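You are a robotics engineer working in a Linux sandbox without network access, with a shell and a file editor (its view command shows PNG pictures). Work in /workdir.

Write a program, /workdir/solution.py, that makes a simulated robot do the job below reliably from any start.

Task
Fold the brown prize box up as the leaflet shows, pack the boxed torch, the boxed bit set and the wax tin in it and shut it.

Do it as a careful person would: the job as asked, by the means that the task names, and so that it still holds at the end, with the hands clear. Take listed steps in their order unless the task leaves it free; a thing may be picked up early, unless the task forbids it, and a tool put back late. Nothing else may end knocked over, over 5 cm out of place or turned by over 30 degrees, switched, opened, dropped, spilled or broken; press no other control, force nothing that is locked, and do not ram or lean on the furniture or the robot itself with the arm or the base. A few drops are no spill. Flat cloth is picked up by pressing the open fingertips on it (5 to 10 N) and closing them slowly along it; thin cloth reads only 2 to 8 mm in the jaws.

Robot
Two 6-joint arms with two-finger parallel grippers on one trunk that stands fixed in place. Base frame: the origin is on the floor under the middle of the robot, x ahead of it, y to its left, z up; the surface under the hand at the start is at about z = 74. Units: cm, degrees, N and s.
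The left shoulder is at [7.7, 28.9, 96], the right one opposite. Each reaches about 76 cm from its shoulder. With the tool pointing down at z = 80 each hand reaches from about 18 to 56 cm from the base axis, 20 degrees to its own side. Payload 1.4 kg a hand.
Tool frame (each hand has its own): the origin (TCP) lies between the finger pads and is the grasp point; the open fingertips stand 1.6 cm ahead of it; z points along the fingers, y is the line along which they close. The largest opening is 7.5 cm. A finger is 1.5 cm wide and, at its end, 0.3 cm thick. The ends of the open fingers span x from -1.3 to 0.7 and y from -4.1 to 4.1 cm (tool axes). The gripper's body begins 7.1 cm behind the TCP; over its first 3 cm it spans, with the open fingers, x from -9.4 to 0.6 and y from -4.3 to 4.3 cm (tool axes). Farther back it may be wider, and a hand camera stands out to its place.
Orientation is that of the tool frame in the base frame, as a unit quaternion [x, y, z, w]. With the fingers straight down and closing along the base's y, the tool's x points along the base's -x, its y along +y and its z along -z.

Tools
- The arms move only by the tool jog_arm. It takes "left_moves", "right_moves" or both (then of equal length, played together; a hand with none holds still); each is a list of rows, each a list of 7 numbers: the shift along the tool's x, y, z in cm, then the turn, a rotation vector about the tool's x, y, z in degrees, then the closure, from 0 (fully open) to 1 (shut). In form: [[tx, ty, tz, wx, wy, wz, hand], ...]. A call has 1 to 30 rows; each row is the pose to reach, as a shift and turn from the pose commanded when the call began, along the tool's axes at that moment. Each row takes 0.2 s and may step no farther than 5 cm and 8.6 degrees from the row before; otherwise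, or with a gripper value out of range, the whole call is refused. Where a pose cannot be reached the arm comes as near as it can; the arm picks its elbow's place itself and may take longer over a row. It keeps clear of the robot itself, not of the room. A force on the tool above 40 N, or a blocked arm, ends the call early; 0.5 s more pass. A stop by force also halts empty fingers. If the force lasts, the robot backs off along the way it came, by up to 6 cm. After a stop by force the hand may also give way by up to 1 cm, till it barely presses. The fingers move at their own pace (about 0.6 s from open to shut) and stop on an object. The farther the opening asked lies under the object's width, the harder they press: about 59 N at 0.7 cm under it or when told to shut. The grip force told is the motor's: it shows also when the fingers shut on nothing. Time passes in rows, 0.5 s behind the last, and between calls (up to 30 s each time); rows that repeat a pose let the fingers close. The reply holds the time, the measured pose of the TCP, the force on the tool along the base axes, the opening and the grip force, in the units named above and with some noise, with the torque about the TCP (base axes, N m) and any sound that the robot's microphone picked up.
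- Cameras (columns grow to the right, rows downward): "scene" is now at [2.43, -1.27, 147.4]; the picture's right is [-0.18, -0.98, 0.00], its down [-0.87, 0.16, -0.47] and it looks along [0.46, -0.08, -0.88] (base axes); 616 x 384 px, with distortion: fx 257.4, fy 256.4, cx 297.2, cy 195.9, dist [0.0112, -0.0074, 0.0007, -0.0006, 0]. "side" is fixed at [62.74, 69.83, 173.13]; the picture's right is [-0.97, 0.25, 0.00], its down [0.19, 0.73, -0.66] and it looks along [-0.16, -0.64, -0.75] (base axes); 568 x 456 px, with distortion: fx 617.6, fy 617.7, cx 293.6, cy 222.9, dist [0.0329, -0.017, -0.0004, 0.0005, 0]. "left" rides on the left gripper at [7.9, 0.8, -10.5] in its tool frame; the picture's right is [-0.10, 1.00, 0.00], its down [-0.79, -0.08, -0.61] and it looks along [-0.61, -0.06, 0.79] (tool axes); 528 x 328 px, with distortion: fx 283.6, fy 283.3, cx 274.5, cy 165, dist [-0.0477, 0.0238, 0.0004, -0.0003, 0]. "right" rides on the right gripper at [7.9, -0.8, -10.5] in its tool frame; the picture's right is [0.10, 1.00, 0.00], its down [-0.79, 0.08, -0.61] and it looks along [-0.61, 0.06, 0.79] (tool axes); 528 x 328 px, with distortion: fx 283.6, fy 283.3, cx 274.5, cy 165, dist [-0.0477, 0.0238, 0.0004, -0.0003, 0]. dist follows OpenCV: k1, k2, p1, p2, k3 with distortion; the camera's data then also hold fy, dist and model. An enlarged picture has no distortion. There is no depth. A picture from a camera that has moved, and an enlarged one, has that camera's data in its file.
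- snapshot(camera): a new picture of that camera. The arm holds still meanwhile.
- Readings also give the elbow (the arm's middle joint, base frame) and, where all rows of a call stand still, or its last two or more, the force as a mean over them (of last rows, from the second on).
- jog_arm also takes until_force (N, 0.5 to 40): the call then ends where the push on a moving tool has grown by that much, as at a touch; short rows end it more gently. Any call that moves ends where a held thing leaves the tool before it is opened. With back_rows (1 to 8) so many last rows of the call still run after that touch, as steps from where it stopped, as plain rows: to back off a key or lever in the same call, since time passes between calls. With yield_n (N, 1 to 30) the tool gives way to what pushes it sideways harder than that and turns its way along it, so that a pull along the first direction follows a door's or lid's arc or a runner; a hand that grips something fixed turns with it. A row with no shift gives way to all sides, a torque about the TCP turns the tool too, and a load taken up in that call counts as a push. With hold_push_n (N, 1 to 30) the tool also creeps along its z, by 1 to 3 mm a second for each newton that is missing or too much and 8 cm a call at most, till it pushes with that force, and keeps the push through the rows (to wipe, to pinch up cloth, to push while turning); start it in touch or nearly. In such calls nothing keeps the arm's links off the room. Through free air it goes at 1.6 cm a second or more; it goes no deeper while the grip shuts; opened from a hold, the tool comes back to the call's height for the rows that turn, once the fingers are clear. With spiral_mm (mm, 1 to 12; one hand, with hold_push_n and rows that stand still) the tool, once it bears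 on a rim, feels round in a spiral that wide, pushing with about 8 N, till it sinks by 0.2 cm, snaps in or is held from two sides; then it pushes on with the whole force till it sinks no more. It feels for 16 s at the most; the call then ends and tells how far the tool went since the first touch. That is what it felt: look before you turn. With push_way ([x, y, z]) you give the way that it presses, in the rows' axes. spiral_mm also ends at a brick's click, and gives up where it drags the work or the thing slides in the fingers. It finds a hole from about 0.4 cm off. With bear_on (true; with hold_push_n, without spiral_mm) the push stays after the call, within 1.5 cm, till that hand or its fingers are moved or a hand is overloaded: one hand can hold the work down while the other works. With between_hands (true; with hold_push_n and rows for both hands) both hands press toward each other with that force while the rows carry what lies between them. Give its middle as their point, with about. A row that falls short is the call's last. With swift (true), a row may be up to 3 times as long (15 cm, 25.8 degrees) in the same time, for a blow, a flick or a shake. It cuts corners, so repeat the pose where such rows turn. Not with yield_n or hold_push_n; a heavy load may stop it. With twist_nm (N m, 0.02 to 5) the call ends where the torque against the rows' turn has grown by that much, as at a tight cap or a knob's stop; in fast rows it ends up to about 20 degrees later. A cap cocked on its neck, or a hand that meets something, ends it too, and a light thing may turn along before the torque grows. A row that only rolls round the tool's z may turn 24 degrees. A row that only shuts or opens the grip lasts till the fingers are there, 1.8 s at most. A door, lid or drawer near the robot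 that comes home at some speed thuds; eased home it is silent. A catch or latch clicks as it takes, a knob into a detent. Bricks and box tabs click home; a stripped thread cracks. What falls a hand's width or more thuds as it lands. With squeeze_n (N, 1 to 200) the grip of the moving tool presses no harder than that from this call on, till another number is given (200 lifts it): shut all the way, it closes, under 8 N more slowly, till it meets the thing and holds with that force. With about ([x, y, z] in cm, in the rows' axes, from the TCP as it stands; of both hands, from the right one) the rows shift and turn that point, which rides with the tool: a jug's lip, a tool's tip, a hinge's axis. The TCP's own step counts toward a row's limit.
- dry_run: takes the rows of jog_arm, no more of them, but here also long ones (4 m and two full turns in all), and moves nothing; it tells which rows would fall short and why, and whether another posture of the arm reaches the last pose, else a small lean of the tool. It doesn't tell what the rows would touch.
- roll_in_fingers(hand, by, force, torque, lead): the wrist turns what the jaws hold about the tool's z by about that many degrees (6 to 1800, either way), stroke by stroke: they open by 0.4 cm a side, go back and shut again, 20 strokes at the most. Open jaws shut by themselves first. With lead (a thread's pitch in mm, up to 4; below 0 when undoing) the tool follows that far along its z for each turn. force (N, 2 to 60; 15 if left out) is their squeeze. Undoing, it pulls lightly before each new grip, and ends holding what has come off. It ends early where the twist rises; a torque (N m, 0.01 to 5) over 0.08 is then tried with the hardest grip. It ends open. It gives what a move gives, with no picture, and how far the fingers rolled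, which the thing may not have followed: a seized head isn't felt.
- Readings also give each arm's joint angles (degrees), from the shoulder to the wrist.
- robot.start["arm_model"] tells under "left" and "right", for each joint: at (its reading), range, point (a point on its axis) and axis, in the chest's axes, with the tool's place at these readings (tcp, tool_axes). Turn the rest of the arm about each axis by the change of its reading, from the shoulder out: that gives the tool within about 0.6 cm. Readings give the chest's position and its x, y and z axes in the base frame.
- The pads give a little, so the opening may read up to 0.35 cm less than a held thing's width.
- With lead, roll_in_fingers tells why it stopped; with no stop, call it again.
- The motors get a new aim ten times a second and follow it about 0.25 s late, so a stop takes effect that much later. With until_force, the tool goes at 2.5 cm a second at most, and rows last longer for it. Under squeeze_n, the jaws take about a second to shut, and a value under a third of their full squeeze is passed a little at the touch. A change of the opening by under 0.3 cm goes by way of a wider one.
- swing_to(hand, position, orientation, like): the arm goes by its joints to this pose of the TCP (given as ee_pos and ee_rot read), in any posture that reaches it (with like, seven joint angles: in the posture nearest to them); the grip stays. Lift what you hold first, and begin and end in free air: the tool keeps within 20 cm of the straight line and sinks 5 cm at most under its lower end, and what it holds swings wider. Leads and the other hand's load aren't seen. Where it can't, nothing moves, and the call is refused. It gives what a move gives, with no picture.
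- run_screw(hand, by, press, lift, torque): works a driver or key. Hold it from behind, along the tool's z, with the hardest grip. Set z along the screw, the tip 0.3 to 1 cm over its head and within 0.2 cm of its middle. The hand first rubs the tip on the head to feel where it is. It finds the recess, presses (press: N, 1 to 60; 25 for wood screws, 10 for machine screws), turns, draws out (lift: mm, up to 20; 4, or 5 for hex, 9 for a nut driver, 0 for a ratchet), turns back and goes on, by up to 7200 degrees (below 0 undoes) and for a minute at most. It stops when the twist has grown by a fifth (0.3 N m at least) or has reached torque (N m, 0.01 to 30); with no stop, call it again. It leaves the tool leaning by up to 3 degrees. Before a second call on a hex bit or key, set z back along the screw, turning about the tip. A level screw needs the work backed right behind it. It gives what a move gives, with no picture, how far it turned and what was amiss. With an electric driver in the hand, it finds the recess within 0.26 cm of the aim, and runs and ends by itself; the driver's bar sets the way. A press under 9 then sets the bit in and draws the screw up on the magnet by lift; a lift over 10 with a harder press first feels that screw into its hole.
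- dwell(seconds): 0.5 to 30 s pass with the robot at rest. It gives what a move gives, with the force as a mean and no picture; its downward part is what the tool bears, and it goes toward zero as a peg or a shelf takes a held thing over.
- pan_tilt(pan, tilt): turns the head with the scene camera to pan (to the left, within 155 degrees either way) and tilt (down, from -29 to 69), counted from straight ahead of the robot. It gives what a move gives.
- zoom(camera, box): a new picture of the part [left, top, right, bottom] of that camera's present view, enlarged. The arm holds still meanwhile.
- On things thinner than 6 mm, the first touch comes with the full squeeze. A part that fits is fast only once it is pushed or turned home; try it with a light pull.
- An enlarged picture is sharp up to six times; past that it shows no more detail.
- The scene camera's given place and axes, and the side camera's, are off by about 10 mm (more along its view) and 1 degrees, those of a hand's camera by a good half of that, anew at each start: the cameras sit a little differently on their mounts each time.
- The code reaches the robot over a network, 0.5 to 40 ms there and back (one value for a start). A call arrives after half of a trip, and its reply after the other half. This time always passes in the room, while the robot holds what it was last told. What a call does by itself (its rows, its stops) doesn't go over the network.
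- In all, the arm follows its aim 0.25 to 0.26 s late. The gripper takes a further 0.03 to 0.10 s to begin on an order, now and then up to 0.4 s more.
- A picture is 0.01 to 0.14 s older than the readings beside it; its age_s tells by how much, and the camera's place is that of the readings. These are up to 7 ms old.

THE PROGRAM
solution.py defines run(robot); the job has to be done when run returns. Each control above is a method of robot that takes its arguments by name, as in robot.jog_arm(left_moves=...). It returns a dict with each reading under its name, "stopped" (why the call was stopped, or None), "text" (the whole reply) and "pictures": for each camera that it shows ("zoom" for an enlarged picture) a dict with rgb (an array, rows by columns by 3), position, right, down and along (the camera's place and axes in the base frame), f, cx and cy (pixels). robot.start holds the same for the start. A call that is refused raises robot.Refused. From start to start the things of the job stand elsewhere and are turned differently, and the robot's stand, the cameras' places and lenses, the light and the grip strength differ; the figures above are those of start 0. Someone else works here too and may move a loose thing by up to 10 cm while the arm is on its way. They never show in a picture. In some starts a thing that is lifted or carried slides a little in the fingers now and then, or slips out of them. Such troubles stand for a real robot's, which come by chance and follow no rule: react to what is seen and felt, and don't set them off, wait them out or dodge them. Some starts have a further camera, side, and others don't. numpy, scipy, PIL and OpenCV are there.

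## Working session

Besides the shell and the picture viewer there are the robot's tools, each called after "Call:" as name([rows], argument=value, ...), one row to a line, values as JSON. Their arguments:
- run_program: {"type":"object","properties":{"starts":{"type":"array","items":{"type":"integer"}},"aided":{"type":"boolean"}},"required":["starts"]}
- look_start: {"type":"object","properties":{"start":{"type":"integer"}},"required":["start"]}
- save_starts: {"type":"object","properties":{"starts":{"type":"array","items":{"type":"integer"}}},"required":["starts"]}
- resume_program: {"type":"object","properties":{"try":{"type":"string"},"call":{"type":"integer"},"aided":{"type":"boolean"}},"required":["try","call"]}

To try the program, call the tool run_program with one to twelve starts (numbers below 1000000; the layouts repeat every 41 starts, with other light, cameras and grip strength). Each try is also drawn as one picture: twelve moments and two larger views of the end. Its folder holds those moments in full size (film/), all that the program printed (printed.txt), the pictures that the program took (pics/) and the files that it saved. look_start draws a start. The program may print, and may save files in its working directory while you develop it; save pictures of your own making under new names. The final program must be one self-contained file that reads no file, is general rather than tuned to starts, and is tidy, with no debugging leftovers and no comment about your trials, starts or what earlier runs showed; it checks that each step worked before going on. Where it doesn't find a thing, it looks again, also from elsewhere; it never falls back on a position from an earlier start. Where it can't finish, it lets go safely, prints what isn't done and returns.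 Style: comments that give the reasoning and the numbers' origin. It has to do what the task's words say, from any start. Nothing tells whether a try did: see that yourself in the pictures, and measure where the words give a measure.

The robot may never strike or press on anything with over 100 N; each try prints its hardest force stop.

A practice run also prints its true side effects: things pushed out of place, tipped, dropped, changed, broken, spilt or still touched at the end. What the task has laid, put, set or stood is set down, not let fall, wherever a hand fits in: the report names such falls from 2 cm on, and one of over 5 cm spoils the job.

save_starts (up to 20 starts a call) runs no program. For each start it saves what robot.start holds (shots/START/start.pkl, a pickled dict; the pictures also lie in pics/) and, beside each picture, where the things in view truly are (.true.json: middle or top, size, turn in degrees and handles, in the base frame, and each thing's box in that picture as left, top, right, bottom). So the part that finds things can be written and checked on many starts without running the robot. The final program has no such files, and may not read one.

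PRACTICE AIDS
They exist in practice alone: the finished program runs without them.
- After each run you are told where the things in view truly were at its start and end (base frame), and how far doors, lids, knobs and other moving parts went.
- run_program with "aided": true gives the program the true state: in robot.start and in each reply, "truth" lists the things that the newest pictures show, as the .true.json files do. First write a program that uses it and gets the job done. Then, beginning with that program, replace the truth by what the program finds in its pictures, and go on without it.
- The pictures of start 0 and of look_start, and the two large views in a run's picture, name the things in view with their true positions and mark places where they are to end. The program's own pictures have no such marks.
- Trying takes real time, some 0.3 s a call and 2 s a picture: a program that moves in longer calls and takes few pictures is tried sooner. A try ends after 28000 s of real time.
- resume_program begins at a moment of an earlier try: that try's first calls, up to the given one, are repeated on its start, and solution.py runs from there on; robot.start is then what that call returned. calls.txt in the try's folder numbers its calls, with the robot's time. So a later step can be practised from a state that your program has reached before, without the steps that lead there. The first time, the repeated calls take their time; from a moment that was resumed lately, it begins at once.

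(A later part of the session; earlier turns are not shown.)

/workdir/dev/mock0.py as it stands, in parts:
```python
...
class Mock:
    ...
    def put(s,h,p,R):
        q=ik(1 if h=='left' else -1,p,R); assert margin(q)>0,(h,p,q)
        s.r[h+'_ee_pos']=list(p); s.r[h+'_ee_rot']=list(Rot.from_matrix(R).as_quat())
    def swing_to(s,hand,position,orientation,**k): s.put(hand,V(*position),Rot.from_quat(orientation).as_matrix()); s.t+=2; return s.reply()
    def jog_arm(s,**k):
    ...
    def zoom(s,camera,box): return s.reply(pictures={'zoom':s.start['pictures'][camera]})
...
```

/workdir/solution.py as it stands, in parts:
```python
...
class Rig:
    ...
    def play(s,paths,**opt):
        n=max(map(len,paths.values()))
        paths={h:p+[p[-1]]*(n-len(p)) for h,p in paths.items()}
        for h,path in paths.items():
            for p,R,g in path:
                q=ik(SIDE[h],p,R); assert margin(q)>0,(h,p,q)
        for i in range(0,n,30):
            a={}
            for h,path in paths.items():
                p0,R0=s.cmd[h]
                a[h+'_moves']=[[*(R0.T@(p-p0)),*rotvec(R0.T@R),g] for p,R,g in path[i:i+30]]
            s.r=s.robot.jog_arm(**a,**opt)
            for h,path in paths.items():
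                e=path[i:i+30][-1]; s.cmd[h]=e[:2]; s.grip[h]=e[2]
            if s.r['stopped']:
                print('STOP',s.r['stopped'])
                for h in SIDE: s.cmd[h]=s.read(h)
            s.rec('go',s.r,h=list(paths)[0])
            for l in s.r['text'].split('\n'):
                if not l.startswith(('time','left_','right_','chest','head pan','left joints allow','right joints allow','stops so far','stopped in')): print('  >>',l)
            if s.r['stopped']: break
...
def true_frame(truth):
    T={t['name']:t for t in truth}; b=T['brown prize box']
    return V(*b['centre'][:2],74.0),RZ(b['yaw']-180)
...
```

View /workdir/tmp/a.png

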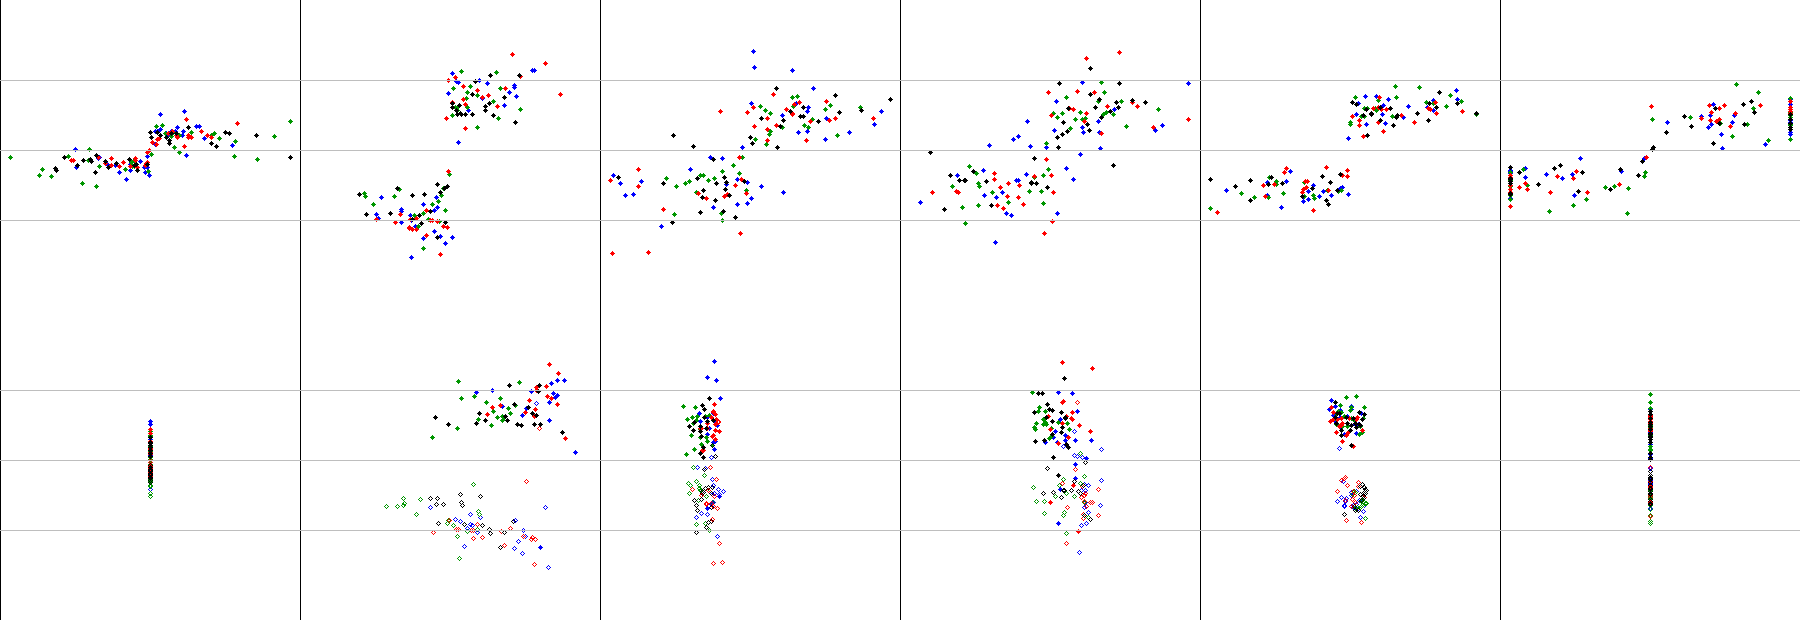

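```bash
mkdir -p /workdir/src && cd /workdir && cat > src/10_geom.py <<'EOF'
import cv2
import numpy as np
from scipy.optimize import least_squares
from scipy.spatial.transform import Rotation

TABLE = 74.0                    # height of the table top, from the robot's description
HANDS = ("left", "right")


class Trouble(Exception):
    """A step did not work; the text says which."""


# ------------------------------------------------------------------ geometry

def V(*numbers):
    return np.array(numbers, float)


def unit(v):
    return v / (np.linalg.norm(v, axis=-1, keepdims=True) + 1e-12)


def sin(degrees):
    return np.sin(np.radians(degrees))


def cos(degrees):
    return np.cos(np.radians(degrees))


def atan2(y, x):
    return np.degrees(np.arctan2(y, x))


def wrap(degrees, period=360):
    return (degrees + period / 2) % period - period / 2


def RX(a):
    c, s = cos(a), sin(a)
    return np.array([[1, 0, 0], [0, c, -s], [0, s, c]])


def RY(a):
    c, s = cos(a), sin(a)
    return np.array([[c, 0, s], [0, 1, 0], [-s, 0, c]])


def RZ(a):
    c, s = cos(a), sin(a)
    return np.array([[c, -s, 0], [s, c, 0], [0, 0, 1]])


def to_rotvec(R):
    return np.degrees(Rotation.from_matrix(R).as_rotvec())


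def from_rotvec(w):
    return cv2.Rodrigues(np.radians(w))[0]


class Pose:
    """A rigid placement; `a @ b` chains poses and `a @ points` carries points over."""

    def __init__(self, p=(0, 0, 0), R=np.eye(3)):
        self.p, self.R = np.array(p, float), R

    def __matmul__(self, other):
        if isinstance(other, Pose):
            return Pose(self.p + self.R @ other.p, self.R @ other.R)
        return self.p + np.asarray(other, float) @ self.R.T

    def inv(self):
        return Pose(-self.R.T @ self.p, self.R.T)

    def shifted(self, by):
        return Pose(self.p + by, self.R)

    def nudged(self, x):
        """Shifted by x[:3] and turned about its own origin by the rotation vector x[3:]."""
        return Pose(self.p + x[:3], from_rotvec(x[3:6]) @ self.R)

    def toward(self, other, share):
        return self.nudged(share * np.r_[other.p - self.p, to_rotvec(other.R @ self.R.T)])

    def gap(self, other):
        """Distance and angle to another pose."""
        return np.linalg.norm(other.p - self.p), np.linalg.norm(to_rotvec(other.R @ self.R.T))

    @property
    def yaw(self):
        return atan2(self.R[1, 0], self.R[0, 0])


def on_table(x, y, yaw):
    return Pose((x, y, TABLE), RZ(yaw))


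def tool(facing, lean=0, toward=0):
    """Axes of a hand that points down, with its camera side facing the bearing `facing`
    and its body leant over by `lean` toward the bearing `toward`."""
    return RZ(toward) @ RY(lean) @ RZ(facing - toward) @ np.diag([1.0, -1, -1])


def jacobian(function, x, step=1e-3):
    value = function(x)
    return value, np.array([(function(x + step * e) - value) / step for e in np.eye(len(x))]).T


def robust_fit(residuals, x, rounds=2):
    """Minimise Cauchy-weighted residuals plus |x|^2. Both are counted in standard
    deviations, so x = 0 is the prior guess. Returns x and its covariance."""
    for _ in range(rounds):
        r, J = jacobian(residuals, x)
        step = np.zeros(len(x))
        for _ in range(6):
            weighted = J.T / (1 + (r + J @ step) ** 2)
            information = weighted @ J + np.eye(len(x))
            step = -np.linalg.solve(information, weighted @ r + x)
        x = x + step
    return x, np.linalg.inv(information)

EOF
cat > src/20_arm.py <<'EOF'

# ------------------------------------------------------------------ the arms
# Link lengths and joint ranges are those of robot.start["arm_model"]. Joints are counted
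# here as: base turn, shoulder, elbow, wrist pitch, wrist yaw, roll.

UPPER_ARM, FOREARM, WRIST_LINK = 26.4, V(24.5, 0, 6.0), 7.4
WRIST_TO_TCP = V(4.4, 0, 16.63)
FOREARM_BEND = atan2(FOREARM[2], FOREARM[0])
TOOL_AXES = np.array([[0, 0, 1.0], [0, 1, 0], [-1, 0, 0]])
# The elbow is kept 8 degrees short of straight, where the arm has no defined posture.
JOINT_RANGE = np.array([[-140, 140], [-88, 118], [FOREARM_BEND + 8, 175], [-88, 88], [-88, 88], [-118, 118]])
TIP = Pose((0, 0, 1.6))         # all planning is for the point between the fingertips
FULL_OPENING = 7.5
# Friction leaves each joint this far behind its command, and gear play leaves each link
# this far behind its reading (degrees, measured in free air).
LAG = V(0.2, 0.8, 0.5, 0.5, 0.55, 0.45)
PLAY = V(0.16, 0.05, 0.02, 0.03, 0.05, 0.04)
# Spread of what the calibration finds: joint zeros, shift and tilt of the arm's foot,
# shift and turn of the camera on the hand, and errors of the two long links.
ARM_SPREAD = np.r_[1, 1, 1, 4, 3, 3, 2, 1, 0.5, 0.5, 1.5, [0.5] * 3, [0.4] * 3, 0.15, 0.15]


def joint_margin(q):
    return min((q - JOINT_RANGE[:, 0]).min(), (JOINT_RANGE[:, 1] - q).min())


class Arm:
    """One arm's kinematics, both as the robot reckons them and as they truly are."""

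    def __init__(self, name, reply):
        self.name = name
        self.side = 1 if name == "left" else -1
        self.foot = V(6, 30 * self.side, 96)
        self.errors = np.zeros(len(ARM_SPREAD))
        self.heading = np.zeros(6)          # the way each joint last moved, -1 to 1
        self.read(reply)
        self.resync()
        self.asked_opening = self.opening
        self.mount = self.read_pose.inv() @ camera_pose(reply["pictures"][name])

    def read(self, reply):
        turn = Rotation.from_quat(reply[self.name + "_ee_rot"]).as_matrix()
        self.read_pose = Pose(reply[self.name + "_ee_pos"], turn)
        self.q = self.nominal_joints(self.read_pose)
        self.opening = reply[self.name + "_opening"]
        self.force = V(*reply[self.name + "_force"])

    def resync(self):
        """After a stop the robot takes the measured pose as the commanded one."""
        self.commanded, self.aim = self.read_pose, self.q.copy()
        self.trim = np.zeros(6)

    def links(self, q, stretch=(0, 0)):
        """Shoulder, elbow, wrist joint and wrist centre, the wrist's yaw axis, and the TCP."""
        R = RZ(q[0])
        shoulder = self.foot + 2 * R[:, 0]
        R = R @ RY(q[1])
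        elbow = shoulder + (UPPER_ARM + stretch[0]) * R[:, 2]
        R = R @ RY(q[2] - 90)
        wrist = elbow + R @ FOREARM + stretch[1] * R[:, 0]
        R = R @ RY(q[3])
        centre, axis = wrist + WRIST_LINK * R[:, 0], R[:, 2]
        R = R @ RZ(q[4]) @ RX(q[5]) @ TOOL_AXES
        return np.array([shoulder, elbow, wrist, centre]), axis, Pose(centre + R @ WRIST_TO_TCP, R)

    def nominal_pose(self, q):
        return self.links(q)[2]

    def nominal_joints(self, tcp):
        w = tcp @ -WRIST_TO_TCP - self.foot
        turn = atan2(w[1], w[0])
        M = RZ(-turn) @ tcp.R @ TOOL_AXES.T
        pitch = atan2(-M[2, 0], M[0, 0])
        out = np.hypot(w[0], w[1]) - 2 - WRIST_LINK * cos(pitch)
        up = w[2] + WRIST_LINK * sin(pitch)
        fore = np.linalg.norm(FOREARM)
        bend = np.degrees(np.arccos(np.clip(
            (out ** 2 + up ** 2 - UPPER_ARM ** 2 - fore ** 2) / (2 * UPPER_ARM * fore), -1, 1)))
        shoulder = atan2(out, up) - atan2(fore * sin(bend), UPPER_ARM + fore * cos(bend))
        elbow = bend + FOREARM_BEND
        return V(turn, shoulder, elbow, pitch - shoulder - elbow + 90,
                 atan2(M[1, 0], np.hypot(M[1, 1], M[1, 2])), atan2(-M[1, 2], M[1, 1]))

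    def stand(self, errors):
        """From the frame in which the robot reckons this arm to the true one."""
        tilt = from_rotvec(V(errors[9], errors[10], 0))
        return Pose(self.foot + errors[6:9] - tilt @ self.foot, tilt)

    @staticmethod
    def sag(q):
        """How far the hand's weight bends the joints beyond their readings (fitted to pictures)."""
        pitch = q[1] + q[2] + q[3] - 90
        on_pitch = cos(pitch) * (0.95 + 0.53 * cos(q[4])) + 0.08 * sin(pitch)      # N m
        on_yaw = -0.53 * sin(pitch) * sin(q[4])
        return V(0, 0, -0.008 * (q[2] - 85), 0.28 * on_pitch + 0.17 * np.tanh(10 * on_pitch),
                 0.12 * np.tanh(10 * on_yaw), 0)

    def true_tcp(self, q, errors):
        return self.stand(errors) @ self.links(q + errors[:6] + self.sag(q), errors[17:])[2]

    def true_camera(self, q, errors):
        return self.true_tcp(q, errors) @ self.mount.nudged(errors[11:17])

    def tip_at(self, q):
        return self.true_tcp(q, self.errors) @ TIP

    def joints_for(self, tip):
        """Joint angles that put the fingertips truly at this pose."""
        tcp = self.stand(self.errors).inv() @ tip @ TIP.inv()
        q = self.nominal_joints(tcp)
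        q = self.nominal_joints(tcp.shifted(self.links(q)[2].p - self.links(q, self.errors[17:])[2].p))
        return q - self.errors[:6] - self.sag(q - self.errors[:6])

    @property
    def link_angles(self):
        return self.q - PLAY * self.heading

    @property
    def tip(self):
        return self.tip_at(self.link_angles)

    @property
    def target(self):
        return self.tip_at(self.aim)

    def lead(self, q):
        """Take q as the next aim and return the pose to command for it, friction allowed for."""
        self.heading = np.clip(self.heading + (q - self.aim) / 0.1, -1, 1)
        self.aim = q
        return self.nominal_pose(q + (LAG + PLAY) * self.heading + self.trim)

EOF
cat > src/30_vision.py <<'EOF'

# ------------------------------------------------------------------ the blank
# Box frame: origin on the table under the middle of the box's floor, y toward the front
# wall, x toward the side that lies farther from the robot. Sizes were measured on
# rectified pictures of the flat blank.

CARD = 0.3
HALF_OUTLINE = [
    (3.0, 16.21), (3.3, 16.51), (6.3, 16.51), (6.62, 16.21), (8.06, 16.21), (8.46, 11.76), (8.8, 11.76),
    (8.8, 7.67), (9.02, 7.33), (9.02, 12.52), (11.52, 12.52), (12.51, 10.52), (12.51, 7.33), (12.7, 7.33),
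    (12.7, -7.33), (12.51, -7.33), (12.51, -10.22), (11.5, -12.18), (9.02, -12.18), (9.02, -7.33),
    (8.66, -7.66), (8.66, -11.76), (8.26, -11.76), (8.26, -12.38), (9.33, -12.82), (10.13, -13.62),
    (10.83, -14.73), (11.46, -16.05), (11.46, -24.1), (8.26, -25.33), (8.26, -26.12), (7.68, -26.12),
    (6.5, -29.28)]
OUTLINE = np.array(HALF_OUTLINE + [(-x, y) for x, y in HALF_OUTLINE[::-1]])
SLOTS = [np.array([(a, 6.68), (b, 6.68), (b, 7.13), (a, 7.13)]) for a, b in ((2.95, 6.68), (-6.68, -2.95))]


def edge_points(polygons, height):
    """Points every half centimetre along clockwise outlines, with their outward normals."""
    points, normals = [], []
    for polygon in polygons:
        for a, b in zip(polygon, np.roll(polygon, -1, 0)):
            length, along = np.linalg.norm(b - a), unit(b - a)
            if length > 1:
                for s in np.linspace(0.3, length - 0.3, max(2, int(2 * length))):
                    points.append([*(a + s * along), height])
                    normals.append([-along[1], along[0], 0])
    return np.array(points), np.array(normals)


def blank_edges():
    """The flat blank's edges, less the slits beside the ears, which are too narrow to show."""
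    points, normals = edge_points([OUTLINE] + SLOTS, CARD)
    slit = (abs(abs(points[:, 0]) - 8.85) < 0.25) & (abs(normals[:, 0]) > 0.99)
    return points[~slit], normals[~slit]


BLANK_POINTS, BLANK_NORMALS = blank_edges()


# ------------------------------------------------------------------ pictures

def camera_pose(picture):
    u, _, vt = np.linalg.svd(np.c_[picture["right"], picture["down"], picture["along"]])
    return Pose(picture["position"], u @ vt)


def sample(image, uv):
    uv = np.clip(uv, -5000, 5000).astype(np.float32)
    flat = uv.reshape(len(uv), -1, 2)
    values = cv2.remap(image, flat[..., 0], flat[..., 1], cv2.INTER_LINEAR, borderMode=cv2.BORDER_REPLICATE)
    return values.reshape(uv.shape[:-1] + image.shape[2:])


class View:
    """A picture with its lens and the best known pose of its camera."""

    def __init__(self, picture, pose):
        self.rgb, self.pose = picture["rgb"], pose
        self.focal = V(picture["f"], picture.get("fy", picture["f"]))
        self.centre = V(picture["cx"], picture["cy"]) - 0.5      # given from the first pixel's corner
        self.dist = V(*picture.get("dist", [0] * 5))
        self.smooth = cv2.GaussianBlur(self.rgb.astype(np.float32), (0, 0), 0.7)
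        # The table and walls are grey, which tells the camera's colour cast. Red less blue
        # is then near zero on table, shadows and the black hands alike, and high on card.
        pixels = cv2.blur(self.smooth, (5, 5))[::3, ::3].reshape(-1, 3)
        pixels = pixels[(pixels.min(1) > 45) & (pixels.max(1) < 250)]
        ratio = pixels[:, 0] / pixels[:, 2]
        ratio = ratio[(ratio > 0.55) & (ratio < 1.8)]
        self.cast = np.percentile(ratio, 25) if len(ratio) > 50 else 1.2
        self.brown = self.smooth[..., 0] - np.float32(self.cast) * self.smooth[..., 2]
        dark = (cv2.blur(self.rgb, (5, 5)).max(2) < 32).astype(np.uint8)
        self.hidden = cv2.dilate(cv2.morphologyEx(dark, cv2.MORPH_OPEN, np.ones((7, 7))), np.ones((11, 11)))

    def project(self, points, pose=None):
        d = (pose or self.pose).inv() @ points
        x, y = np.moveaxis(d[..., :2] / np.maximum(d[..., 2:], 1e-3), -1, 0)
        k1, k2, p1, p2, k3 = self.dist
        r = np.minimum(x * x + y * y, 2.5)          # the lens formula folds back far outside the picture
        gain = 1 + r * (k1 + r * (k2 + r * k3))
        bent = np.stack([x * gain + 2 * p1 * x * y + p2 * (r + 2 * x * x),
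                         y * gain + 2 * p2 * x * y + p1 * (r + 2 * y * y)], -1)
        return self.centre + self.focal * bent

    def ground(self, uv, height):
        """Where the rays through these pixels meet the level `height`."""
        flat = ((np.array(uv, float) - self.centre) / self.focal).reshape(-1, 1, 2)
        flat = cv2.undistortPoints(flat, np.eye(3), self.dist)[:, 0]
        rays = np.c_[flat, np.ones(len(flat))] @ self.pose.R.T
        return self.pose.p + rays * (height - self.pose.p[2]) / rays[:, 2:]

    def holds(self, uv, border=4):
        return ((uv > border) & (uv < V(*self.rgb.shape[1::-1]) - 1 - border)).all(-1)

    def card_edges(self, points, normals, reach, pose=None):
        """Search up to `reach` pixels across each expected edge for the place where card ends.
        Returns the pixels, the search directions and which of them were found."""
        uv = self.project(points, pose)
        along = self.project(points + 0.05 * np.cross(normals, V(0, 0, 1)), pose) - uv
        across = unit(np.c_[along[:, 1], -along[:, 0]])
        across *= np.sign(((self.project(points + 0.05 * normals, pose) - uv) * across).sum(1))[:, None]
        steps = np.arange(-reach - 3, reach + 3.01, 0.5)
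        profile = sample(self.brown, uv[:, None] + steps[:, None] * across[:, None])
        drop = profile[:, 4:-8] - profile[:, 8:-4]
        inside, outside = profile[:, 1:-11], profile[:, 11:-1]
        score = np.where((inside > 10) & (outside < 0.45 * inside), drop / (np.abs(inside) + 10), 0)
        i, last = np.arange(len(uv)), score.shape[1] - 2
        j = np.clip(score.argmax(1), 1, last)
        found = score[i, j] > 0.15
        for _ in range(3):          # climb to the steepest point of the edge
            j = np.clip(j - 1 + np.argmax([drop[i, j - 1], drop[i, j], drop[i, j + 1]], 0), 1, last)
        a, b, c = drop[i, j - 1], drop[i, j], drop[i, j + 1]
        offset = steps[6 + j] + 0.5 * np.clip(0.5 * (a - c) / np.minimum(a - 2 * b + c, -1e-6), -1, 1)
        uv = uv + (offset[:, None] - 0.1) * across          # blur widens bright things by 0.1 pixel
        return uv, across, found & self.holds(uv) & (sample(self.hidden, uv) == 0)

    def locate(self, blank, spread, reaches):
        """Find the camera's pose from the flat blank. Returns the pose and the matched edges
        as (points, pixels, directions)."""
        points, normals = blank @ BLANK_POINTS, BLANK_NORMALS @ blank.R.T
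        scale, x = np.repeat(spread, 3), np.zeros(6)
        for reach in reaches:
            uv, across, ok = self.card_edges(points, normals, reach, self.pose.nudged(x * scale))
            edges = points[ok], uv[ok], across[ok]
            noise = max(0.5, reach / 6)
            x, _ = robust_fit(lambda y: self.misfit(edges, self.pose.nudged(y * scale)) / noise, x)
        pose = self.pose.nudged(x * scale)
        close = abs(self.misfit(edges, pose)) < 1.0
        return pose, tuple(part[close] for part in edges)

    def misfit(self, edges, pose):
        points, uv, across = edges
        return ((self.project(points, pose) - uv) * across).sum(1)


MAP_CELL = 0.5
MAP_X, MAP_Y = np.arange(-5, 95, MAP_CELL), np.arange(-90, 70, MAP_CELL)


def search_blank(view):
    """The flat blank's rough pose and how well it matches (1 at best): its outline, with a
    margin of bare table, is slid and turned over a map of the table's brown places."""
    grid = np.stack([*np.meshgrid(MAP_X, MAP_Y), np.full((len(MAP_Y), len(MAP_X)), TABLE + CARD)], -1)
    uv = view.project(grid)
    red, brown = sample(view.smooth[..., 0], uv), sample(view.brown, uv)
    evidence = (np.where((brown > 0.25 * red) & (red > 30), 1, -1) * view.holds(uv, 0)).astype(np.float32)
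    middle, half = V(0, -6.4, 0), 58
    best = -1, None
    for yaw in range(-180, 180, 4):
        shape = np.zeros((2 * half + 1, 2 * half + 1), np.float32)
        corners = (OUTLINE - middle[:2]) @ RZ(yaw)[:2, :2].T / MAP_CELL + half
        cv2.fillPoly(shape, [np.round(corners * 8).astype(np.int32)], 1, shift=3)
        margin = cv2.dilate(shape, cv2.getStructuringElement(cv2.MORPH_ELLIPSE, (9, 9))) - shape
        match = cv2.filter2D(evidence, -1, 0.6 * shape / shape.sum() - 0.4 * margin / margin.sum())
        _, score, _, (column, row) = cv2.minMaxLoc(match)
        if score > best[0]:
            best = score, on_table(MAP_X[column], MAP_Y[row], yaw) @ Pose(-middle)
    return best

EOF
cat > src/40_rig.py <<'EOF'

# ------------------------------------------------------------------ moving

def hand_balls(opening):
    """Balls (x, y, z, radius) that cover a hand, about its fingertips; measured on pictures."""
    balls = [(7.9, 0, -12.4, 2.1), (4.5, 0, -13, 1.0), (1.5, 0, -13.5, 1.0),       # camera and stalk
             (-4.4, 0, -12.5, 3.2), (-4.4, 0, -16, 3.2), (-8.3, 0, -12.3, 2.2)]    # motor and plug
    balls += [(x, y, -9.5, 1.7) for x in (-0.6, -4.4, -8.2) for y in (-3.1, 0, 3.1)]
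    for side in (-1, 1):
        for x, z, radius in [(0, -0.4, 0.4), (0, -1.5, 0.55), (-1.3, -1.5, 0.55), (0, -3, 0.6), (-2.8, -3, 0.6),
                             (-0.3, -5, 0.9), (-2.5, -5, 0.8), (-4.8, -5, 0.7), (-0.6, -7.3, 1.3),
                             (-4, -7.3, 1.2), (-8.3, -7.4, 1.2)]:
            balls.append((x, side * (opening / 2 + max(0.15, radius - 0.25)), z, radius))
    return np.array(balls)


def arm_balls(arm, q, opening):
    """Centres and radii of balls that cover hand, wrist and forearm."""
    joints, axis, tcp = arm.links(q + arm.errors[:6])
    hand = hand_balls(opening)
    centres = [(tcp @ TIP) @ hand[:, :3], [joints[3], joints[3] + 4.5 * axis, joints[3] + 7 * axis],
               np.linspace(joints[2], joints[1], 7)]
    return arm.stand(arm.errors) @ np.vstack(centres), np.r_[hand[:, 3], [3.4] * 3, [3.8] * 7]


class Rig:
    """The robot, moved and seen in true coordinates."""

    def __init__(self, robot):
        self.robot = robot
        self.arms = {hand: Arm(hand, robot.start) for hand in HANDS}
        self.lenses = {name: View(picture, camera_pose(picture)) for name, picture in robot.start["pictures"].items()}
        self.head_fix = Pose()          # from the head camera's given pose to its true one
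        self.heard = []

    def take(self, reply):
        for arm in self.arms.values():
            arm.read(reply)
        self.heard += [line for line in reply["text"].split("\n") if "sound" in line or "heard" in line]

    def play(self, paths, **options):
        """Run joint paths {hand: [(joints, opening), ...]} together, a row each. Returns why
        the robot stopped or fell short, or None."""
        count = max(len(path) for path in paths.values())
        paths = {hand: path + path[-1:] * (count - len(path)) for hand, path in paths.items()}
        if min(joint_margin(q) for path in paths.values() for q, _ in path) < 1.0:
            raise Trouble("a pose is out of reach")
        for first in range(0, count, 30):
            moves = {}
            for hand, path in paths.items():
                arm = self.arms[hand]
                start, rows = arm.commanded.inv(), []
                for q, opening in path[first:first + 30]:
                    arm.commanded, arm.asked_opening = arm.lead(q), opening
                    step = start @ arm.commanded
                    rows.append([*step.p, *to_rotvec(step.R), np.clip(1 - opening / FULL_OPENING, 0, 1)])
                moves[hand + "_moves"] = np.array(rows).tolist()
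            reply = self.robot.jog_arm(**moves, **options)
            self.take(reply)
            why = reply["stopped"] or ("out of reach" if "out of reach" in reply["text"] else None)
            if why:
                for hand in paths:
                    self.arms[hand].resync()
                return why
        return None

    def line(self, hand, stops, speed=10):
        """A joint path along straight lines through fingertip poses, at `speed` cm/s.
        A stop is a pose or (pose, opening)."""
        arm = self.arms[hand]
        here, opening, path = arm.target, arm.asked_opening, []
        for stop in stops:
            there, wanted = stop if isinstance(stop, tuple) else (stop, opening)
            distance, angle = here.gap(there)
            distance = max(distance, abs(wanted - opening) / 2)
            rows = int(max(distance / min(0.2 * speed, 3), angle / min(6, 1.5 * speed))) + 1
            for share in np.arange(1, rows + 1) / rows:
                path.append((arm.joints_for(here.toward(there, share)), opening + share * (wanted - opening)))
            here, opening = there, wanted
        return path

    def arc(self, hand, there, opening=None):
        """A path on which all joints turn evenly; it stays in reach if its ends are."""
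        arm = self.arms[hand]
        end = arm.joints_for(there)
        poses = [arm.nominal_pose(q) for q in np.linspace(arm.aim, end, 9)]
        distance, angle = np.max([a.gap(b) for a, b in zip(poses, poses[1:])], 0) * 8
        rows = int(max(distance / 3, angle / 5.5)) + 1
        opening = arm.asked_opening if opening is None else opening
        return [(q, opening) for q in np.linspace(arm.aim, end, rows + 1)[1:]]

    def move(self, hand, *stops, speed=10, **options):
        return self.play({hand: self.line(hand, stops, speed)}, **options)

    def settle(self, *hands, tolerance=0.1):
        """Trim the command until the hands, in free air, are where they should be."""
        for _ in range(3):
            off = [self.arms[hand] for hand in hands
                   if self.arms[hand].tip.gap(self.arms[hand].target)[0] > tolerance]
            if not off:
                return
            for arm in off:
                miss = arm.aim - arm.link_angles
                overshot = (miss * arm.heading < 0) & (abs(miss) > 0.12)
                arm.heading = np.where(overshot, np.sign(miss), arm.heading)
                arm.trim = np.clip(arm.trim + np.where(overshot, 0, miss), -1, 1)
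            self.play({arm.name: [(arm.aim, arm.asked_opening)] for arm in off})

    def hand_view(self, hand):
        arm = self.arms[hand]
        picture = self.robot.snapshot(camera=hand)["pictures"][hand]
        return View(picture, arm.true_camera(arm.link_angles, arm.errors))

    def head_view(self, middle=None, width=None):
        """The head camera's whole picture, or `width` cm around a point, enlarged."""
        if middle is None:
            picture = self.robot.snapshot(camera="scene")["pictures"]["scene"]
            self.lenses["scene"] = View(picture, camera_pose(picture))
        else:
            lens = self.lenses["scene"]
            pose = self.head_fix @ lens.pose
            size = V(*lens.rgb.shape[1::-1])
            half = size / size[0] * width / 2 * lens.focal[0] / (pose.inv() @ middle)[2]
            centre = np.clip(lens.project(middle, pose), half, size - half)
            box = [*(centre - half), *(centre + half)]
            picture = self.robot.zoom(camera="scene", box=[float(v) for v in box])["pictures"]["zoom"]
        return View(picture, self.head_fix @ camera_pose(picture))

EOF
cat > src/50_survey.py <<'EOF'

# ------------------------------------------------------------------ survey and calibration

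class Survey(Rig):
    """Finds the blank and uses it as a target to calibrate the head camera and both arms."""

    def park(self, *hands):
        """Lift the hands and swing them out of the head camera's view of the work."""
        for hand in hands:
            arm = self.arms[hand]
            self.play({hand: self.arc(hand, arm.tip_at(V(arm.side * 10, -5, 105, 70, 0, 0)))})

    def find_blank(self):
        self.park(*HANDS)
        pan, _ = self.robot.start["head pan, tilt"]
        for turn in (0, -30, 30, -60, 60):
            self.robot.pan_tilt(pan=pan + turn, tilt=58)
            score, self.box = search_blank(self.head_view())
            if score > 0.6:
                break
        else:
            raise Trouble("the flat box was not found")
        view = self.head_view(self.box @ V(0, -6, 0), 64)
        pose, _ = view.locate(self.box, (2, 2), (24, 12, 6, 3, 3))
        self.head_fix = pose @ view.pose.inv()

    def calibration_poses(self, arm, count):
        """Hand poses over the blank that show it well and differ as much as possible."""
        lens, chance, options = self.lenses[arm.name], np.random.default_rng(0), []
        points = self.box @ BLANK_POINTS
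        for _ in range(4000):
            a = chance.uniform(-1, 1, 6)
            place = self.box @ (V(0, -3, 13) + a[:3] * V(12, 20, 5))
            bearing = atan2(*(arm.foot - place)[1::-1])
            pose = Pose(place, RZ(bearing) @ RX(40 * a[3]) @ tool(110 * a[4], 20 + 35 * a[5]))
            q = arm.joints_for(pose)
            if joint_margin(q) < 8:
                continue
            uv = lens.project(points, arm.true_camera(q, arm.errors))
            seen = lens.holds(uv, 25) & (uv[:, 1] < 0.62 * lens.rgb.shape[0])        # the fingers fill the rest
            if min((abs(BLANK_NORMALS[seen, :2]) > 0.7).sum(0)) < 30:
                continue
            if self.clear_of_room(arm, q, 4):
                options.append(q)
        if len(options) < count:
            raise Trouble("the blank is out of the %s hand's reach" % arm.name)
        options = np.array(options)
        scaled = options / options.std(0)
        chosen = [np.linalg.norm(scaled - scaled.mean(0), axis=1).argmin()]
        while len(chosen) < count:
            chosen.append(np.linalg.norm(scaled[:, None] - scaled[chosen], axis=2).min(1).argmax())
        tour = [chosen.pop(0)]
        while chosen:
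            tour.append(min(chosen, key=lambda k: abs(options[k] - options[tour[-1]]).max()))
            chosen.remove(tour[-1])
        return options[tour]

    def clear_of_room(self, arm, q, height):
        centres, radii = arm_balls(arm, q, FULL_OPENING)
        local = self.box.inv() @ centres
        low = centres[:, 2] - radii < 93
        return ((local[:, 2] - radii).min() > height and (local[:, 0] + radii - 0.3 * local[:, 2]).max() < 12
                and (centres[:, 0] - radii)[low].min(initial=99) > 18)

    def calibrate(self, hand):
        arm, shots = self.arms[hand], []
        for q in self.calibration_poses(arm, 12):
            path = self.arc(hand, arm.tip_at(q), FULL_OPENING)
            self.play({hand: path + path[-1:] * 2})
            view = self.hand_view(hand)
            _, edges = view.locate(self.box, (1.5, 4), (40, 30, 20, 12, 6, 3, 3))
            if len(edges[0]) > 50:
                shots.append((view, edges, arm.link_angles))
                self.fit_arm(arm, shots)
        self.park(hand)
        self.shots = shots

    @staticmethod
    def fit_arm(arm, shots):
        def residuals(x):
            return np.concatenate([view.misfit(edges, arm.true_camera(q, x * ARM_SPREAD))
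                                   for view, edges, q in shots]) / 6
        x, _ = robust_fit(residuals, arm.errors / ARM_SPREAD, 3)
        arm.errors = x * ARM_SPREAD
        print(arm.name, len(shots[-1][1][0]), (6 * residuals(x)).std().round(2), end="; ")

EOF
cat > dev/harness.py <<'EOF'

# ================================================================== development harness
import pickle, glob, os, traceback, time as _time
np.set_printoptions(precision=2, suppress=True, linewidth=170)
class Spy:
    def __init__(s, robot):
        s._r=robot; s.start=robot.start; s.Refused=robot.Refused; s.n=0; s.t=robot.start.get('time',0); s.truth={}; s.fresh=[]; s.note(robot.start)
    def note(s,r):
        s.t=r.get('time',s.t)
        if r.get('truth'):
            s.fresh=r['truth']
            for t in r['truth']: s.truth[t['name']]=t
    def __getattr__(s,name):
        f=getattr(s._r,name)
        def call(**k):
            r=f(**k); s.n+=1; s.note(r)
            if name in('jog_arm','dwell','swing_to'):
                for l in r['text'].split('\n'):
                    if not l.startswith(('time','left_','right_','chest','head pan','left joints allow','right joints allow','stops so far')): print(f'  >>[{s.n}]',l[:150])
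            return r
        return call
def short(n): return ''.join(w[0] for w in n[16:].split()).upper()
def angles(spy):
    return ' '.join(f"{short(t['name'])}={t['now']:.0f}" for t in sorted(spy.fresh,key=lambda t:t['name']) if 'now' in t and abs(t['now'])>0.5 and t['name'].startswith('brown'))+' '+' '.join(f"box{t['centre']} {t['yaw']} {t['tilt']}" for t in spy.fresh if t['name']=='brown prize box')
def save_state(job,name):
    if 'mock' in vars(job.robot._r): return
    job.take(job.robot.dwell(seconds=0.5))
    def enc(o):
        if isinstance(o,(Pose,Arm,View)) or type(o).__module__==Pose.__module__ and hasattr(o,'__dict__'): return ('__obj__',type(o).__name__,enc(vars(o)))
        if isinstance(o,dict): return {k:enc(v) for k,v in o.items()}
        if isinstance(o,list): return [enc(v) for v in o]
        if type(o) is tuple: return tuple(enc(v) for v in o)
        return o
    pickle.dump(dict(n=job.robot.n,t=job.robot.t,truth=job.robot.truth,state=enc({k:v for k,v in vars(job).items() if k not in('robot','shots')})),open(f'ck_{name}.pkl','wb'))
    print(f'== checkpoint {name} call {job.robot.n} t {job.robot.t}')
def load_state(cls,robot,path):
    d=pickle.load(open(path,'rb'))
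    def dec(o):
        if type(o) is tuple and len(o)==3 and isinstance(o[0],str) and o[0]=='__obj__':
            x=object.__new__(globals()[o[1]]); x.__dict__.update(dec(o[2])); return x
        if isinstance(o,dict): return {k:dec(v) for k,v in o.items()}
        if isinstance(o,list): return [dec(v) for v in o]
        if type(o) is tuple: return tuple(dec(v) for v in o)
        return o
    job=object.__new__(cls); job.__dict__.update(dec(d['state'])); job.robot=robot; robot.n=d['n']; robot.truth={**d['truth'],**robot.truth}
    if 'mock' in vars(robot._r):
        for h,a in job.arms.items(): robot._r.put(h,a.commanded.p,a.commanded.R)
    return job
def peek(job,tag,at=(0,0,2),w=40,cam='side'):
    if cam in HANDS: job.robot.snapshot(camera=cam)
    elif cam=='scene': job.head_view(job.box@V(*at),w)
    elif cam:
        L=job.lenses[cam]; P=job.box@V(*at); c=L.project(P); size=V(*L.rgb.shape[1::-1]); h=size/size[0]*w/2*L.focal[0]/(L.pose.inv()@P)[2]
        c=np.clip(c,h,size-h); job.robot.zoom(camera=cam,box=[float(v) for v in (*(c-h),*(c+h))])
    print(f'[{job.robot.n}]',tag,*[f"{h[0]}{(job.box.inv()@a.tip).p}o{a.opening:.1f}F{(job.box.R.T@a.force).round().astype(int)}" for h,a in job.arms.items()],angles(job.robot))
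EOF
cat > dev/x.py <<'EOF'
def run(robot):
    robot=Spy(robot); job=Survey(robot); t0=_time.time()
    job.find_blank(); print(job.box.p,job.box.yaw,job.head_fix.p,os.getcwd(),os.path.exists('/workdir/runs'))
    for h in HANDS:
        job.calibrate(h); print('\n',job.arms[h].errors)
    save_state(job,'cal'); print(_time.time()-t0)
EOF
cat > build.sh <<'EOF'
#!/bin/bash
# usage: build.sh [dev script]   (no argument: final program)
cd /workdir
if [ -z "$1" ]; then cat src/*.py > solution.py; else cat src/*.py dev/harness.py $1 > solution.py; fi
EOF
chmod +x build.sh; ./build.sh dev/x.py; time python3 dev/mock0.py 16 | tail
```

```text
[ 38.55 -11.62  74.  ] 4.0 [ 0.16 -0.07  0.32] /workdir/tmp True

 [0. 0. 0. 0. 0. 0. 0. 0. 0. 0. 0. 0. 0. 0. 0. 0. 0. 0. 0.]

 [0. 0. 0. 0. 0. 0. 0. 0. 0. 0. 0. 0. 0. 0. 0. 0. 0. 0. 0.]
4.9413487911224365
mock ok 98.2 55
real	0m6.657s
user	0m5.022s
sys	0m0.113s
```

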